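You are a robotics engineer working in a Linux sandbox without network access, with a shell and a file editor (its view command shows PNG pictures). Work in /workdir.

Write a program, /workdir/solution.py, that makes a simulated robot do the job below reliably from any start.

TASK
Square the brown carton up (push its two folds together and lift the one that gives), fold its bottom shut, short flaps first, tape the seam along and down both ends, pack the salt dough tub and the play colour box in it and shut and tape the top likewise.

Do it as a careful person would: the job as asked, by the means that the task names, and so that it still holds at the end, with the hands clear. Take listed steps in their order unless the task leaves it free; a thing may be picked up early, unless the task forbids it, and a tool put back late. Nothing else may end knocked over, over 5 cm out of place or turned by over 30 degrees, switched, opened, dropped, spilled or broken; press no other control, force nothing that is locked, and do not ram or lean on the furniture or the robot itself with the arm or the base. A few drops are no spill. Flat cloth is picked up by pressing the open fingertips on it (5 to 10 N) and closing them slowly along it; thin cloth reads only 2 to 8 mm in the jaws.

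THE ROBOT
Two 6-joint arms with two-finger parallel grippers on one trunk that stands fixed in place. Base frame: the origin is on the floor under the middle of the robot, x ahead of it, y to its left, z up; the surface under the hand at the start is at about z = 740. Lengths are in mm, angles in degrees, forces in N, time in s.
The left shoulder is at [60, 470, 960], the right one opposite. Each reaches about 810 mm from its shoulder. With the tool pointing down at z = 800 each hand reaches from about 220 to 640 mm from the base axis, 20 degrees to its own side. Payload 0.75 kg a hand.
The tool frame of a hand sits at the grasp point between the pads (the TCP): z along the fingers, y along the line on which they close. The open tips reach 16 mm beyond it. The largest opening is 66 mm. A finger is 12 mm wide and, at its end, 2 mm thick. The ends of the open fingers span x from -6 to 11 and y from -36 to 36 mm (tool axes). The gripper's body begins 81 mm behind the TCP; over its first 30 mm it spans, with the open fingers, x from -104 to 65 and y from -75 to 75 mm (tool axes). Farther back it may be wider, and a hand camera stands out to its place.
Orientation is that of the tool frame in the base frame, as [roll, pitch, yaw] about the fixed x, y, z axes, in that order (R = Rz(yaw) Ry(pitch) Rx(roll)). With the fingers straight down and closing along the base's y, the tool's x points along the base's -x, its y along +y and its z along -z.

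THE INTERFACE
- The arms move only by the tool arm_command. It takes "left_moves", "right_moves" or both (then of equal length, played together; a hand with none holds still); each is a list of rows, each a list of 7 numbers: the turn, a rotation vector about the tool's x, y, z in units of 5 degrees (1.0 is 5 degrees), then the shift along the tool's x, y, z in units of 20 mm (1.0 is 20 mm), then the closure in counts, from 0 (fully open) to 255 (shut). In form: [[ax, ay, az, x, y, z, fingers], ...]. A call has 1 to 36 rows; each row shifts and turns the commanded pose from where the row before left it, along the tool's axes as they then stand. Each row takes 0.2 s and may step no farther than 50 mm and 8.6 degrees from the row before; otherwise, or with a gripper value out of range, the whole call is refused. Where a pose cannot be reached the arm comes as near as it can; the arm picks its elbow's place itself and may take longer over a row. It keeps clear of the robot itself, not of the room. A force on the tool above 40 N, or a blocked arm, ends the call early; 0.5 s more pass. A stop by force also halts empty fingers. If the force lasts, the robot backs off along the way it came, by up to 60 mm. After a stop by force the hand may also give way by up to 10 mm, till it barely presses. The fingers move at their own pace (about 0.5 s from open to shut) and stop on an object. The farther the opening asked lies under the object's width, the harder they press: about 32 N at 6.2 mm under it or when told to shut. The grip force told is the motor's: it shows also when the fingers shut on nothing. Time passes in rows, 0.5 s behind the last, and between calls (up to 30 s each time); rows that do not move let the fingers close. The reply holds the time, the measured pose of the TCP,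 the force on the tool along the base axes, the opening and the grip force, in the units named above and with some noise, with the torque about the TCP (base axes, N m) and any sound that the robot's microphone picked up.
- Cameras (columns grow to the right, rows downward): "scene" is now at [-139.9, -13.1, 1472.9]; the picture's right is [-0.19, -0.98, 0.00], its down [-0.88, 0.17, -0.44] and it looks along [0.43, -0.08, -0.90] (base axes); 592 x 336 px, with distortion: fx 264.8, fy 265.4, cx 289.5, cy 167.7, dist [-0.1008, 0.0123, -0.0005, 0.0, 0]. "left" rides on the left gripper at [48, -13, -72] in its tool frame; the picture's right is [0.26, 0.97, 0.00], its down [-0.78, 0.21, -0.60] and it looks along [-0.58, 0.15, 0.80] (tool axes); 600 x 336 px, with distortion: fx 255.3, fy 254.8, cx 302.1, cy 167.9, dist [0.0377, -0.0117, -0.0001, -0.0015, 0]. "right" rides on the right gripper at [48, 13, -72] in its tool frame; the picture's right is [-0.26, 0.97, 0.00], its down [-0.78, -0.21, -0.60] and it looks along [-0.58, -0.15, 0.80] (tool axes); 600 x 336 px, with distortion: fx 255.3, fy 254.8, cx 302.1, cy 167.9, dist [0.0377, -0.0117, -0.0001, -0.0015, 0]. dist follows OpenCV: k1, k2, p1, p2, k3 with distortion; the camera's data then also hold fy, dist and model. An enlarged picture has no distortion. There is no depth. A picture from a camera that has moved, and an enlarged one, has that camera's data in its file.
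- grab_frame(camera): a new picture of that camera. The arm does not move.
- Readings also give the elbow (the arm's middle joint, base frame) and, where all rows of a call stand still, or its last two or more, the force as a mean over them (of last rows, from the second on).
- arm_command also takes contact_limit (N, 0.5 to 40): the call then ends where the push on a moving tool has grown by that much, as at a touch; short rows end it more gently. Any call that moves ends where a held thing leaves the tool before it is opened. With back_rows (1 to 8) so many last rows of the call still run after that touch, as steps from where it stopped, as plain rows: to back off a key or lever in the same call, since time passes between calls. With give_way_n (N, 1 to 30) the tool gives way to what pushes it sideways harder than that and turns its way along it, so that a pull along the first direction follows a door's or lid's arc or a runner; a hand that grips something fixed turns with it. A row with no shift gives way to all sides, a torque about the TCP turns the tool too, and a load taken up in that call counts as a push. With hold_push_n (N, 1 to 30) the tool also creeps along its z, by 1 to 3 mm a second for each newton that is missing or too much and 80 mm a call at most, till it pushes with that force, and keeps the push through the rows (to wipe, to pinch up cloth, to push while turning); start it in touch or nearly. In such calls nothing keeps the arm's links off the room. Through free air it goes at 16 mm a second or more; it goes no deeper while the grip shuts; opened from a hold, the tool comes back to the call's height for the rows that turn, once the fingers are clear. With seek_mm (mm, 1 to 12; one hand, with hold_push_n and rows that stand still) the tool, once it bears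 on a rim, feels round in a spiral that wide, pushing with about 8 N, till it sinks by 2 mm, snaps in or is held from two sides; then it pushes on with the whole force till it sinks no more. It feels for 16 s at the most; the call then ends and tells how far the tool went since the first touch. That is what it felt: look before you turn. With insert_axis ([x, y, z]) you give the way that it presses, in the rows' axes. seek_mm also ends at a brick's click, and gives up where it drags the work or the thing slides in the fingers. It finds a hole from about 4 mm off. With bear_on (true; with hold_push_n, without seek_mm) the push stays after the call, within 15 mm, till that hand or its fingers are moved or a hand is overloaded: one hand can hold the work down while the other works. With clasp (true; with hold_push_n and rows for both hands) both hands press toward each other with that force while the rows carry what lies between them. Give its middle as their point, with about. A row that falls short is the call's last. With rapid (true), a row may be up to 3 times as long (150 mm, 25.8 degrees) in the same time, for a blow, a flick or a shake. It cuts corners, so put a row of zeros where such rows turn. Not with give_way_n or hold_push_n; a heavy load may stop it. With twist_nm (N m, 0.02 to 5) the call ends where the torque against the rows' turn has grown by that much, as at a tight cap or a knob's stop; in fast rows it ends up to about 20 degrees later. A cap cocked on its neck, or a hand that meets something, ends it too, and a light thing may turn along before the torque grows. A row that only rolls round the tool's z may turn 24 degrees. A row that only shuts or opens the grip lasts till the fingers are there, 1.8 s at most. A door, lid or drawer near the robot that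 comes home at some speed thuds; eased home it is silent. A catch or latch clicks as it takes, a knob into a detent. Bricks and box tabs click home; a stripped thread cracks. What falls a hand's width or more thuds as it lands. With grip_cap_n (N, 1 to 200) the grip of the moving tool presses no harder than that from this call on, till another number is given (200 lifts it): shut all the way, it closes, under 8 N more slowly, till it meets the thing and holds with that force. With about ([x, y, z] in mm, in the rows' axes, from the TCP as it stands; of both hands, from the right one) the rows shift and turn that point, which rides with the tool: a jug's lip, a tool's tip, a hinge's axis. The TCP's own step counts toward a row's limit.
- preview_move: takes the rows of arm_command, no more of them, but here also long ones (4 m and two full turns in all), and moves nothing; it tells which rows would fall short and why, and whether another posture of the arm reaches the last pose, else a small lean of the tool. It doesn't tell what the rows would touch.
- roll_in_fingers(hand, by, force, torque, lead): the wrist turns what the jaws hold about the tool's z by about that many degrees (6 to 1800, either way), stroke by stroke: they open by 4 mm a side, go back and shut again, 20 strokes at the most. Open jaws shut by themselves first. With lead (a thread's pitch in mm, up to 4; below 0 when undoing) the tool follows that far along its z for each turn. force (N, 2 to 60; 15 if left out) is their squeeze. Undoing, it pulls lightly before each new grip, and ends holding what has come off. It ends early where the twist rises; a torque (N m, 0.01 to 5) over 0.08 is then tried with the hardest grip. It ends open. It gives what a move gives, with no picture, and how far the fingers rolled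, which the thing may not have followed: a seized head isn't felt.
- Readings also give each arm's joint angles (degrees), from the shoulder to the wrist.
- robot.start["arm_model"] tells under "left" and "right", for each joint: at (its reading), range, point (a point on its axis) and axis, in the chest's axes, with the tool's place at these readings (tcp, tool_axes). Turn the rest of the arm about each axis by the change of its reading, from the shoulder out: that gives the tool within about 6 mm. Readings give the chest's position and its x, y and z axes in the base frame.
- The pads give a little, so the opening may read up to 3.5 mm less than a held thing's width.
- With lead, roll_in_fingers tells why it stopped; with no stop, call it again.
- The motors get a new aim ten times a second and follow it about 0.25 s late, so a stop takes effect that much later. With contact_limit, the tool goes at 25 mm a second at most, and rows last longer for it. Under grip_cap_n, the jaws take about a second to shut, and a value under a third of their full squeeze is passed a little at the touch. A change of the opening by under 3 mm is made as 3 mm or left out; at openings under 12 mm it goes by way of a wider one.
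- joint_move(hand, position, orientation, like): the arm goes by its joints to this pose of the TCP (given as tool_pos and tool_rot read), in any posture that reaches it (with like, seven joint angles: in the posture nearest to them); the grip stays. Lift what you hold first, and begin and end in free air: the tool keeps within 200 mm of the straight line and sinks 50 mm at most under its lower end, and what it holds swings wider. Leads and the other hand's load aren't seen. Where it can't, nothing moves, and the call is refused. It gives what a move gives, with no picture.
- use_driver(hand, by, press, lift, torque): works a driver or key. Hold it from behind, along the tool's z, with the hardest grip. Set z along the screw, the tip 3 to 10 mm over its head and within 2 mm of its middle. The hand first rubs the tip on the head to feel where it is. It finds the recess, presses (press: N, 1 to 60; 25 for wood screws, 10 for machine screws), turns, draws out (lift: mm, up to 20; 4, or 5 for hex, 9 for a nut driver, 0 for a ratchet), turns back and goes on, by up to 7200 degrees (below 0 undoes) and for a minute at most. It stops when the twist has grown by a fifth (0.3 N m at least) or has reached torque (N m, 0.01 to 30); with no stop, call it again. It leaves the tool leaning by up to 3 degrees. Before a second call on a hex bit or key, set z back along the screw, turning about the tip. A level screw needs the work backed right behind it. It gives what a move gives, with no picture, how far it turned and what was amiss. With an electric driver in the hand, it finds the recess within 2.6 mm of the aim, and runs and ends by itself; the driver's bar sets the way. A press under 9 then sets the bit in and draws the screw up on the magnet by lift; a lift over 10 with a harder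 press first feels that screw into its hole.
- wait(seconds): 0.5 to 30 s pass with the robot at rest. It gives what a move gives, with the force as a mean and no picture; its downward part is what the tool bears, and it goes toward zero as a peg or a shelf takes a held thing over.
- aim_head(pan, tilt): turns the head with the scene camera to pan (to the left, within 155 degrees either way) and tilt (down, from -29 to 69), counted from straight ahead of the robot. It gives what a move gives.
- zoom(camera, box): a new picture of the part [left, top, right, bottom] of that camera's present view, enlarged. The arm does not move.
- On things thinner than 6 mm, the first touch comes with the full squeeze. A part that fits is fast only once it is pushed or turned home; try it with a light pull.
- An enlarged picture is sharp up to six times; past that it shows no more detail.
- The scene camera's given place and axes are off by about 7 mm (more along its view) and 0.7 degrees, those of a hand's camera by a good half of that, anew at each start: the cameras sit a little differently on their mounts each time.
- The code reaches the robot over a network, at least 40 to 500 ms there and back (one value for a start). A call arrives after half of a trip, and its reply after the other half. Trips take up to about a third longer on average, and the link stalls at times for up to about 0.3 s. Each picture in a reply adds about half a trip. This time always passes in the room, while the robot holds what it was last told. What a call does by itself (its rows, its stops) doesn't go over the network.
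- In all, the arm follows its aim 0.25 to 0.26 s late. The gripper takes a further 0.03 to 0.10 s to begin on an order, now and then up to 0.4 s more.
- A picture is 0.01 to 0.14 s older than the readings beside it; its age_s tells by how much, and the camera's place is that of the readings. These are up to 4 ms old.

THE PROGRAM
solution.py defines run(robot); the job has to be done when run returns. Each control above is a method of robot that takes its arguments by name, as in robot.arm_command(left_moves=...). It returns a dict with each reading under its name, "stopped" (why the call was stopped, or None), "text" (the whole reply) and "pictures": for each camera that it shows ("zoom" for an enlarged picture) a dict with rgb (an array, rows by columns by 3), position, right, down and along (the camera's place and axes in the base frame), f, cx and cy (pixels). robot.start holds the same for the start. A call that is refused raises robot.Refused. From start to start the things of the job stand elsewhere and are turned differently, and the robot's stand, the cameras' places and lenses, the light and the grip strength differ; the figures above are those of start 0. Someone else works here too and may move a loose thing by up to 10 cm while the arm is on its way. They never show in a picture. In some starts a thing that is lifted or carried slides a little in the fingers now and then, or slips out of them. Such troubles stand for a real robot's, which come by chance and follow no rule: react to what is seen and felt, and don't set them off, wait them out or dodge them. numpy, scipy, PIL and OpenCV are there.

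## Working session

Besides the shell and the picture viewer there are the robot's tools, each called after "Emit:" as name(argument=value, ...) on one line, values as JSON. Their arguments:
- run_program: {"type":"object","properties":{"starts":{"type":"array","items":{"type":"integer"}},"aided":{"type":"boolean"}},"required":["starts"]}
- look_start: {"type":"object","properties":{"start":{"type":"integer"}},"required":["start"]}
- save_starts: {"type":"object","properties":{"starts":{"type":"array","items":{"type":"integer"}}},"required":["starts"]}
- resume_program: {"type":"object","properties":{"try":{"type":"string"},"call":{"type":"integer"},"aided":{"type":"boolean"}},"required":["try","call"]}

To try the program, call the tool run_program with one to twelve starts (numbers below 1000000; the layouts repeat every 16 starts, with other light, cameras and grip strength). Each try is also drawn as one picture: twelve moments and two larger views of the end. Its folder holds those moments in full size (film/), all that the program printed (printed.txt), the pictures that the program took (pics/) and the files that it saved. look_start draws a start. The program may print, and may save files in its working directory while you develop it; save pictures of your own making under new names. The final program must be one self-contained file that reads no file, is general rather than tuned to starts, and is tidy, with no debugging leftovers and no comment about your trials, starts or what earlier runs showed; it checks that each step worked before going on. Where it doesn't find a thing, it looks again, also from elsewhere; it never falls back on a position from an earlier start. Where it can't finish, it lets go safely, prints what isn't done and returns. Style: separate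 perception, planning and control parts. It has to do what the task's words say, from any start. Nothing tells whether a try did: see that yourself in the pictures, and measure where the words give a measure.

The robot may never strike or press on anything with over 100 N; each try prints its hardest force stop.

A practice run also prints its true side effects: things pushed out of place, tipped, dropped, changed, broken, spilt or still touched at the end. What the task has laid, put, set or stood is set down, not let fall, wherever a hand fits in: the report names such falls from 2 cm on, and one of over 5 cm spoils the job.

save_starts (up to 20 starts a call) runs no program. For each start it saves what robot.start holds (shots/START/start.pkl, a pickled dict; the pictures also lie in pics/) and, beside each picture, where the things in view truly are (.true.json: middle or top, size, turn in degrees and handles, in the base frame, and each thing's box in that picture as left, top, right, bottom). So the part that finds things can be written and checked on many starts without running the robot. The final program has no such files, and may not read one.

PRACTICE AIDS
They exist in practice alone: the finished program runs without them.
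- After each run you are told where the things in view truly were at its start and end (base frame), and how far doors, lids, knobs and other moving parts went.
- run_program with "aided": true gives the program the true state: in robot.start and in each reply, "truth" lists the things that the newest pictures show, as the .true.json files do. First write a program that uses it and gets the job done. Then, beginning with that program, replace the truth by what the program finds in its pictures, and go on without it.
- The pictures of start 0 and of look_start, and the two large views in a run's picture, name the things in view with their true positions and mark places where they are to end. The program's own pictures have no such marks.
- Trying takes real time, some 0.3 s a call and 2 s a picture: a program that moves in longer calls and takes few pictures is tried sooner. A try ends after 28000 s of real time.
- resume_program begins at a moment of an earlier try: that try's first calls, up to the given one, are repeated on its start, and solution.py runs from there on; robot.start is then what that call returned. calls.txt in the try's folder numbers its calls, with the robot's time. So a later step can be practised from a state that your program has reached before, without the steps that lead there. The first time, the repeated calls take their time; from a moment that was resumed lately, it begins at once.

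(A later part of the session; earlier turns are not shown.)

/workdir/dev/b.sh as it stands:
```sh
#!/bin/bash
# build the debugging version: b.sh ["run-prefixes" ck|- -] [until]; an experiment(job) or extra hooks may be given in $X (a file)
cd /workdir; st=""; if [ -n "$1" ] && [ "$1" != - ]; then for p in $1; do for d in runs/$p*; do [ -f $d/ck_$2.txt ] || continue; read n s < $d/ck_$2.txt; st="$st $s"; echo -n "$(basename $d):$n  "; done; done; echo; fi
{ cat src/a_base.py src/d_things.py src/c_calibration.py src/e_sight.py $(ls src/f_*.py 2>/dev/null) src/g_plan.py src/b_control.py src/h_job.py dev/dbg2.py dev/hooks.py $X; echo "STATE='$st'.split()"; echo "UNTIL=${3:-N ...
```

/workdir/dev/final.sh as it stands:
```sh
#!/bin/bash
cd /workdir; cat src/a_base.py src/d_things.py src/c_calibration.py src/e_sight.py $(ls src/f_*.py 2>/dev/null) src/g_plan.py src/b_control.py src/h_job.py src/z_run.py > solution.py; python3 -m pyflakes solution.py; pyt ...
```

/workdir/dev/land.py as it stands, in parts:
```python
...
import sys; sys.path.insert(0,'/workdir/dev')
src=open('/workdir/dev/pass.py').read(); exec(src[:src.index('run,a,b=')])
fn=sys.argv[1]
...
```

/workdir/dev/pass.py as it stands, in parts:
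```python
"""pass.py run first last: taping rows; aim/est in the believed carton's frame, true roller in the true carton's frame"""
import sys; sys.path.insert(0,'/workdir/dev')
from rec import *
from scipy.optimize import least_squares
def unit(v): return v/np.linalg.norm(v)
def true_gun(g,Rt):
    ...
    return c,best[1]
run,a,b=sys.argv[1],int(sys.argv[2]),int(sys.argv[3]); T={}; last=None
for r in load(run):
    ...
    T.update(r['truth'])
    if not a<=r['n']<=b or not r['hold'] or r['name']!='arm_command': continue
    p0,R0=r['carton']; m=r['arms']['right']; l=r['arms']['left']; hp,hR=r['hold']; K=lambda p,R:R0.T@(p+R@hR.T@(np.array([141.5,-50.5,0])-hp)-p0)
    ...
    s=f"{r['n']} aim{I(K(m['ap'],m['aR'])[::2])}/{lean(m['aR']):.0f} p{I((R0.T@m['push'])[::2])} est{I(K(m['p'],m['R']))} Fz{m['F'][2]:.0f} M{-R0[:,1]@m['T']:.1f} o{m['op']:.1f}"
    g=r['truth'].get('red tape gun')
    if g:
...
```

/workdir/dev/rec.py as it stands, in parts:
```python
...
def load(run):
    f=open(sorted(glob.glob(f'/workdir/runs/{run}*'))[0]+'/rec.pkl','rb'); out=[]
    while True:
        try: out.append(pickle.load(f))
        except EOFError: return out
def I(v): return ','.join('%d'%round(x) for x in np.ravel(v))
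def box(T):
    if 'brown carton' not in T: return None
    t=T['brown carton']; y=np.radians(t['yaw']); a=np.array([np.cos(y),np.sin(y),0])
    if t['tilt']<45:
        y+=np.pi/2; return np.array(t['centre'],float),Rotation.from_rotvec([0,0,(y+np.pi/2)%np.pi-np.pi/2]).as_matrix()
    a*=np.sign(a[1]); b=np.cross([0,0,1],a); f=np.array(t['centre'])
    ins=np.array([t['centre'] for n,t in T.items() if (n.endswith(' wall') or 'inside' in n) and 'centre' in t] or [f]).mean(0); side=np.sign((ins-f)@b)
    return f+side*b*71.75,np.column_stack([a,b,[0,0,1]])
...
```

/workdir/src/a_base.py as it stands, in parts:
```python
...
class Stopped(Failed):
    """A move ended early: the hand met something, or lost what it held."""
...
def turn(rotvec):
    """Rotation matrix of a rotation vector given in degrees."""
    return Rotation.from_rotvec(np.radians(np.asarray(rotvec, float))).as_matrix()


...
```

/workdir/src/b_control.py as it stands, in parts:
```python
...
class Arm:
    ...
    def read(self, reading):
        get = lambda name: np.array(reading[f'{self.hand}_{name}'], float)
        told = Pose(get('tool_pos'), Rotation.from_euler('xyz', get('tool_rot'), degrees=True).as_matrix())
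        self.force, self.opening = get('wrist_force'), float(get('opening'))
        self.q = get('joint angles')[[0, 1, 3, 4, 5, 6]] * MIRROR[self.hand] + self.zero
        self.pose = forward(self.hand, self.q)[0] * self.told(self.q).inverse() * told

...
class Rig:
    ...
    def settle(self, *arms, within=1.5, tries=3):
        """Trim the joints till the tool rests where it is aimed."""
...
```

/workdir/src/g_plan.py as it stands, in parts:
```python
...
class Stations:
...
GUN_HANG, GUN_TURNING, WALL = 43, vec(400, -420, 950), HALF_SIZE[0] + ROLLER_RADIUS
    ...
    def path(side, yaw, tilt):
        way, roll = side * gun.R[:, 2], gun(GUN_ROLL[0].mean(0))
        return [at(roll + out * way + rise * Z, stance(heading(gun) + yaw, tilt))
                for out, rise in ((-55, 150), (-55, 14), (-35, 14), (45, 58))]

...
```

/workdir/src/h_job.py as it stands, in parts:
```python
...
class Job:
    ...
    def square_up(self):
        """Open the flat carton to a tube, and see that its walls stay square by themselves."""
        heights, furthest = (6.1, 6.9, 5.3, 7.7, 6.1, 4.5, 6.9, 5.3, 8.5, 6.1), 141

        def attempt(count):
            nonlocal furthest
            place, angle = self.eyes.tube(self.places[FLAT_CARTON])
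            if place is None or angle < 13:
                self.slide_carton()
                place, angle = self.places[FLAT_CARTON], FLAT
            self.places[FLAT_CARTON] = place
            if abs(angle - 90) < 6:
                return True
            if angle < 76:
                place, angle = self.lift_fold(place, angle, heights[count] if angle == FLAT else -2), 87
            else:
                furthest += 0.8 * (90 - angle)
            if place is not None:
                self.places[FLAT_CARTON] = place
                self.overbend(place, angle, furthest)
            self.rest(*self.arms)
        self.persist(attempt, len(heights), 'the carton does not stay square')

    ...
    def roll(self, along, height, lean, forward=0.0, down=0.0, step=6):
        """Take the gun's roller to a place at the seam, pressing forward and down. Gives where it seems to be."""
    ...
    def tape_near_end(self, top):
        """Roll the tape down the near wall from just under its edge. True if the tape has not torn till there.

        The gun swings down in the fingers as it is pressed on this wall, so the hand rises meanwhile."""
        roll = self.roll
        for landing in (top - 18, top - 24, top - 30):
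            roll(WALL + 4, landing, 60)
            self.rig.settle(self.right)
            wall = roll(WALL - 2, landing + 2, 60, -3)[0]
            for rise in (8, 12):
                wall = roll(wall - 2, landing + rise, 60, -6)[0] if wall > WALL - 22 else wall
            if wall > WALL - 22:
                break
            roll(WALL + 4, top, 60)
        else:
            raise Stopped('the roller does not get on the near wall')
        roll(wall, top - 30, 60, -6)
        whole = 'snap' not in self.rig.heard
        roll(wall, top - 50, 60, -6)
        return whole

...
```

```bash
cd /workdir && cat dev/rec.py; cat > dev/near.py <<'EOF'
"""near.py runs...: the rows of each near end: aim z, est, true"""
import sys; sys.path.insert(0,'/workdir/dev')
import glob
from rec import *
from scipy.optimize import least_squares
src=open('/workdir/dev/pass.py').read()
exec(src[src.index('def unit'):src.index('run,a,b=')])
for d in sorted(sum((glob.glob('/workdir/runs/'+p+'*') for p in sys.argv[1:]),[])):
    run=d.split('/')[-1]
    try: R=load(run)
    except Exception as e: continue
    T={}; line=''; last=None; prev=None
    for r in R:
        if 'brown carton' in r['truth']: T={k:v for k,v in T.items() if 'carton' not in k or 'flap' in k}
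        T.update(r['truth'])
        if not r['hold'] or r['name']!='arm_command' or r['carton'] is None: continue
        p0,R0=r['carton']; m=r['arms']['right']; hp,hR=r['hold']; K=lambda p,R:R0.T@(p+R@hR.T@(np.array([141.5,-50.5,0])-hp)-p0)
        lean=np.degrees(np.arcsin(-(m['aR']@hR.T)[:,0]@R0[:,0])); aim=K(m['ap'],m['aR']); push=R0.T@m['push']
        if abs(lean-60)<.5 and abs(aim[1])<3 and 60<aim[0]<115:
            key=I(aim[::2])+I(push)
            if key==last: continue
            last=key
            est=K(m['p'],m['R']); g=r['truth'].get('red tape gun'); t=''
            if g:
                c,Rg=true_gun(g,m['R']); bp,bR=box(T); t=bR.T@(c+Rg@np.array([141.5,-50.5,0])-bp); t='%d,%d,%d'%tuple(t)
            line+=' |%d,%d e%d,%d T%s'%(aim[0],aim[2],est[0],est[2],t)
        elif line and lean<59:
            print(run[:3],run[9:],r['n'],line); line=''
EOF
python3 dev/near.py 148 2>&1 | cut -c1-260
```

```text
"""rec.py run first last [flags]: the flight recorder. flags: l r (hands, in the true carton's frame; w = world), g (gun), f (flaps), c (only rows where the carton moved)"""
import sys,pickle,glob,numpy as np
from scipy.spatial.transform import Rotation
def load(run):
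    f=open(sorted(glob.glob(f'/workdir/runs/{run}*'))[0]+'/rec.pkl','rb'); out=[]
    while True:
        try: out.append(pickle.load(f))
        except EOFError: return out
def I(v): return ','.join('%d'%round(x) for x in np.ravel(v))
def box(T):
    if 'brown carton' not in T: return None
    t=T['brown carton']; y=np.radians(t['yaw']); a=np.array([np.cos(y),np.sin(y),0])
    if t['tilt']<45:
        y+=np.pi/2; return np.array(t['centre'],float),Rotation.from_rotvec([0,0,(y+np.pi/2)%np.pi-np.pi/2]).as_matrix()
    a*=np.sign(a[1]); b=np.cross([0,0,1],a); f=np.array(t['centre'])
    ins=np.array([t['centre'] for n,t in T.items() if (n.endswith(' wall') or 'inside' in n) and 'centre' in t] or [f]).mean(0); side=np.sign((ins-f)@b)
    return f+side*b*71.75,np.column_stack([a,b,[0,0,1]])
if __name__=='__main__':
    run,a,b=sys.argv[1],int(sys.argv[2]),int(sys.argv[3]); fl=sys.argv[4] if len(sys.argv)>4 else 'lr'
    T={}; last=None
    for r in load(run):
        if 'brown carton' in r['truth']: T={k:v for k,v in T.items() if 'carton' not in k or 'flap' in k}
        T.update(r['truth'])
        if not a<=r['n']<=b: continue
        B=box(T); s=f"{r['n']} {r['stack'][1 if r['stack'] and r['stack'][0].startswith(('roll','clasp')) and len(r['stack'])>1 else 0] if r['stack'] else ''}"
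        key=None
        if B: key=np.r_[B[0],np.degrees(np.arctan2(B[1][1,0],B[1][0,0]))]; s+=' B'+I(key)+('' if 'brown carton' in r['truth'] else '?')+(' t%d'%T['brown carton']['tilt'] if T['brown carton']['tilt'] not in(0,90) else '')
        if 'c' in fl:
            if last is not None and key is not None and np.abs(key-last).max()<3 and not r['stopped']: continue
            last=key
        p0,R0=(np.zeros(3),np.eye(3)) if 'w' in fl or not B else B
        for h in('left','right'):
            if h[0] in fl:
                m=r['arms'][h]; tip=m['p']+m['R'][:,2]*16; aim=m['ap']+m['aR'][:,2]*16
                s+=f" {h[0].upper()}{I(R0.T@(tip-p0))} e{I(R0.T@(tip-aim))} F{I(R0.T@m['F'])}"+(' o%d'%m['op'] if 'o' in fl else '')
        if 'k' in fl and r['hold']:
            m=r['arms']['right']; hp,hR=r['hold']; s+=' K'+I(R0.T@(m['p']+m['R']@hR.T@(np.array([141.5,-50.5,0])-hp)-p0))
        if 'g' in fl and 'red tape gun' in T: g=T['red tape gun']; s+=f" G{I(g['centre'])} y{g['yaw']:.0f} t{g['tilt']:.0f}"+('' if 'red tape gun' in r['truth'] else '?')
        if 'f' in fl: s+=' '+' '.join(''.join(w[0] for w in n.split()[2:])+'%.0f'%t['now'] for n,t in sorted(T.items()) if 'now' in t and 'carton' in n and abs(t['now'])>2.5 and abs(t['now']-90)>2)
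        print(s+(' '+r['heard'][:10] if r['heard'] else '')+(' STOP' if r['stopped'] else ''))
148 208 304  |113,47 e112,46 T114,0,34 |110,53 e106,50 T115,-3,30 |104,57 e104,53 T114,-5,33 |104,33 e103,33 T115,-7,13 |104,13 e102,14 T114,-5,-4
148 208 584  |113,43 e109,44 T114,1,40 |107,49 e100,50 T113,-2,35 |98,53 e98,52 T114,-2,36 |98,29 e98,29 T113,-1,12 |98,9 e98,10 T114,-2,-6
148 209 296  |113,40 e108,37 T114,7,37 |106,46 e103,43 T114,10,37 |101,50 e99,46 T115,10,35 |99,26 e98,24 T116,6,11 |99,6 e97,3 T114,3,-8
148 209 604  |113,41 e107,40 T116,-14,39 |105,47 e101,47 T115,-10,40 |99,51 e98,51 T115,-13,41 |98,27 e97,27 T115,-16,15 |98,7 e96,7 T115,-16,-4
148 209 696  |113,41 e109,47 T113,-5,49 |107,47 e102,55 T107,-6,55 |100,51 e79,60 T84,-9,59 |113,35 e109,34 T114,-6,35 |107,41 e104,40 T113,-3,36 |102,45 e101,44 T113,-2,36 |101,27 e100,28 T115,-8,17 |101,7 e100,7 T114,-8,-3
148 210 298  |113,45 e112,47 T115,5,40 |110,51 e103,54 T114,5,38 |101,55 e99,58 T114,6,38 |99,31 e98,35 T114,7,13 |99,11 e98,15 T113,7,-4
148 210 597  |113,44 e111,47 T114,-1,40 |109,50 e101,52 T113,-2,34 |99,54 e99,56 T115,-1,34 |99,30 e98,33 T114,-1,11 |99,10 e98,13 T114,0,-8
148 211 314  |113,39 e108,39 T115,1,39 |106,45 e103,46 T115,1,39 |101,49 e100,50 T114,2,41 |100,25 e97,27 T115,-3,15 |100,5 e97,6 T115,-2,-5
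148 211 663  |113,40 e109,42 T114,3,41 |107,46 e105,47 T115,0,40 |103,50 e100,52 T114,0,40 |100,26 e99,28 T113,0,17 |100,6 e99,7 T114,0,-4
148 212 280  |113,39 e110,41 T113,2,41 |108,45 e104,48 T115,4,40 |102,49 e100,51 T115,0,39 |100,25 e99,30 T115,0,19 |100,5 e100,9 T115,0,-2
148 212 555  |113,38 e107,38 T114,-3,39 |105,44 e101,45 T114,-4,39 |99,48 e96,50 T115,-4,39 |96,24 e96,26 T115,-5,13 |96,4 e96,5 T113,-4,-5
148 213 294  |113,42 e110,42 T113,0,37 |108,48 e101,47 T114,-1,31 |99,52 e96,52 T112,0,33 |96,28 e94,30 T112,0,10 |96,8 e94,10 T112,0,-10
148 213 576  |113,44 e110,43 T112,0,40 |108,50 e101,50 T114,-7,35 |99,54 e99,51 T114,-6,35 |99,30 e98,30 T113,-4,13 |99,10 e98,10 T113,-3,-6
148 214 372  |113,43 e110,45 T115,-1,37 |108,49 e103,53 T115,0,36 |101,53 e100,56 T115,0,36 |100,29 e100,33 T116,1,12 |100,9 e100,13 T115,0,-6
148 214 667  |113,41 e108,43 T114,2,44 |106,47 e103,50 T114,3,43 |101,51 e99,54 T115,2,42 |99,27 e97,32 T114,1,19 |99,7 e97,10 T115,0,-3
148 215 301  |113,47 e115,43 T115,8,36 |113,53 e111,51 T114,5,40 |109,57 e109,55 T114,6,42 |109,33 e108,31 T114,6,16 |109,13 e108,12 T114,6,-2
148 215 611  |113,47 e115,49 T114,3,44 |113,53 e110,57 T113,3,46 |108,57 e104,65 T109,0,53 |104,33 e109,58 T109,-1,52 |104,13 e116,48 T109,-1,52
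148 215 696  |113,47 e113,47 T114,-1,40 |111,53 e109,52 T113,-2,41 |107,57 e105,57 T114,-1,41 |105,33 e104,33 T113,-2,17 |105,13 e104,13 T113,-1,-2
148 217 319  |113,40 e108,40 T116,6,41 |106,46 e103,46 T116,6,41 |101,50 e101,50 T116,6,42 |101,26 e99,27 T115,3,18 |101,6 e99,7 T115,0,-2
148 217 595  |113,39 e108,38 T117,0,41 |106,45 e103,46 T118,1,40 |101,49 e99,50 T117,0,41 |99,25 e98,27 T116,-1,18 |99,5 e98,7 T117,-1,-2
148 222 321  |113,44 e110,43 T115,3,39 |108,50 e105,48 T114,4,39 |103,54 e102,53 T115,4,39 |102,30 e101,30 T116,3,16 |102,10 e101,11 T115,3,-3
148 222 612  |113,44 e110,45 T116,3,40 |108,50 e105,51 T116,3,41 |103,54 e101,56 T116,1,41 |101,30 e100,33 T115,1,18 |101,10 e99,11 T115,1,-3
```

```bash
cd /workdir && python3 - <<'EOF'
import sys; sys.path.insert(0,'dev')
p='src/h_job.py'; s=open(p).read()
old="""        for landing in (top - 18, top - 24, top - 30):
            roll(WALL + 4, landing, 60)
            self.rig.settle(self.right)
            wall = roll(WALL - 2, landing + 2, 60, -3)[0]
            for rise in (8, 12):
                wall = roll(wall - 2, landing + rise, 60, -6)[0] if wall > WALL - 22 else wall
            if wall > WALL - 22:
                break
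            roll(WALL + 4, top, 60)
        else:
            raise Stopped('the roller does not get on the near wall')
        roll(wall, top - 30, 60, -6)
        whole = 'snap' not in self.rig.heard
"""
new="""        for landing in (top - 19, top - 25, top - 31):
            roll(WALL + 4, landing, 60)
            self.rig.settle(self.right)
            wall = roll(WALL - 2, landing + 2, 60, -3)[0]
            for rise in (8, 12):
                wall = roll(wall - 2, landing + rise, 60, -6)[0] if wall > WALL - 22 else wall
            if wall > WALL - 22 and roll(wall, top - 31, 60, -6)[2] < top - 19:
                break
            roll(WALL + 8, top, 60)
        else:
            raise Stopped('the roller does not get on the near wall')
        whole = 'snap' not in self.rig.heard
"""
assert old in s; s=s.replace(old,new)
old="if place is None or angle < 13:"
assert old in s; s=s.replace(old,"if place is None or angle < 18:")
open(p,'w').write(s)
EOF
grep -n "def tube" -A32 src/e_sight.py; grep -n "^FLAT\b\|FLAT =" src/*.py; grep -h "lift_fold" runs/14[1-8]*/log.txt | awk '{print $3,$6}' | sort | uniq -c
```

```text
306:    def tube(self, near):
307-        """The place of the lying carton and the angle that its walls are raised by."""
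308-        shape = lambda x, y, yaw, angle: placed(upright(x, y, yaw), lying_tube(np.clip(angle, 0, 135)))
309-        starts = [(near.p[0], near.p[1] + dy, heading(near), angle)
310-                  for dy in range(-60, 61, 20) for angle in range(2, 120, 11)]
311-        values = self.fit(shape, starts, (12, 12, 6, 10))
312-        return (None, None) if values is None else (upright(*values[:3]), np.clip(values[3], 0, 135))
313-
314-    def carton(self, near, upper, lower):
315-        """The place of the standing carton's middle, with its upper and lower flaps at these angles."""
316-        place = lambda x, y, yaw: upright(x, y, yaw, TABLE + (LID if lower == SHUT_END else RIM))
317-        shape = lambda x, y, yaw, skew: placed(place(x, y, yaw), carton_parts(upper, lower, np.clip(skew, -14, 14)))
318-        starts = [(near.p[0] + dx, near.p[1] + dy, heading(near) + yaw, 0)
319-                  for dx, dy, yaw in product((-25, 0, 25), (-25, 0, 25), range(-90, 90, 15))]
320-        values = self.fit(shape, starts, (12, 12, 6, 4), ('card', 'roll'), ('yellow', 'purple'))
321-        return None if values is None else place(*values[:2], 112 + wrap(values[2] - 112, 180))
322-
323-    def shut_carton(self, near, lower):
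324-        """The place of the standing carton whose upper end is shut; the place given, if that does not show."""
325-        carton = self.carton(near, SHUT_END, lower) or near
326-        view = self.zoom(placed(carton, [block(HALF_SIZE * (-1, -1, 1), HALF_SIZE)]), 16)
327-        return lid_place(view, self.tints['scene'], carton)
328-
329-    def seam_taped(self, carton):
330-        """Whether tape shows all along the seam on top."""
331-        view = self.zoom(placed(carton, [block(HALF_SIZE * (-1, -1, 0), HALF_SIZE)]))
332-        return tape_contrast(view, self.tints['scene'], carton, [(along, LID) for along in range(-80, 81, 20)]) > 0.15
333-
334-    def end_taped(self, carton, hand):
335-        """Whether tape shows down the end that this hand is looking at."""
336-        places = [(SIDE[hand] * HALF_SIZE[0], height) for height in (16, 26, 36)]
337-        return tape_contrast(self.view(hand), self.tints[hand], carton, places) > 0.055
338-
src/d_things.py:7:FLAT = 2.0  # the angle of the side walls when the carton lies flat
      3 10 NO
      1 13 NO
      1 14 NO
      5 2 NO
     38 2 up
      1 39 up
      1 42 up
      1 44 NO
      4 44 up
      1 45 up
      3 OFF in
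      1 lift_fold:1678 row
      3 lift_fold:1713 row
```

```bash
cd /workdir && python3 - <<'EOF'
p='src/h_job.py'; s=open(p).read()
old="if place is None or angle < 18:"
assert old in s; s=s.replace(old,"if place is None or angle < (18, 18, 12)[count % 3]:")
old='''        """Open the flat carton to a tube, and see that its walls stay square by themselves."""
'''
new='''        """Open the flat carton to a tube, and see that its walls stay square by themselves.

        A carton that is raised only a little is hard to tell from a flat one, so it is tried as both in turn."""
'''
assert old in s; s=s.replace(old,new)
open(p,'w').write(s)
EOF
X="dev/x_full.py" dev/b.sh - -
```

```text
(no output)
```

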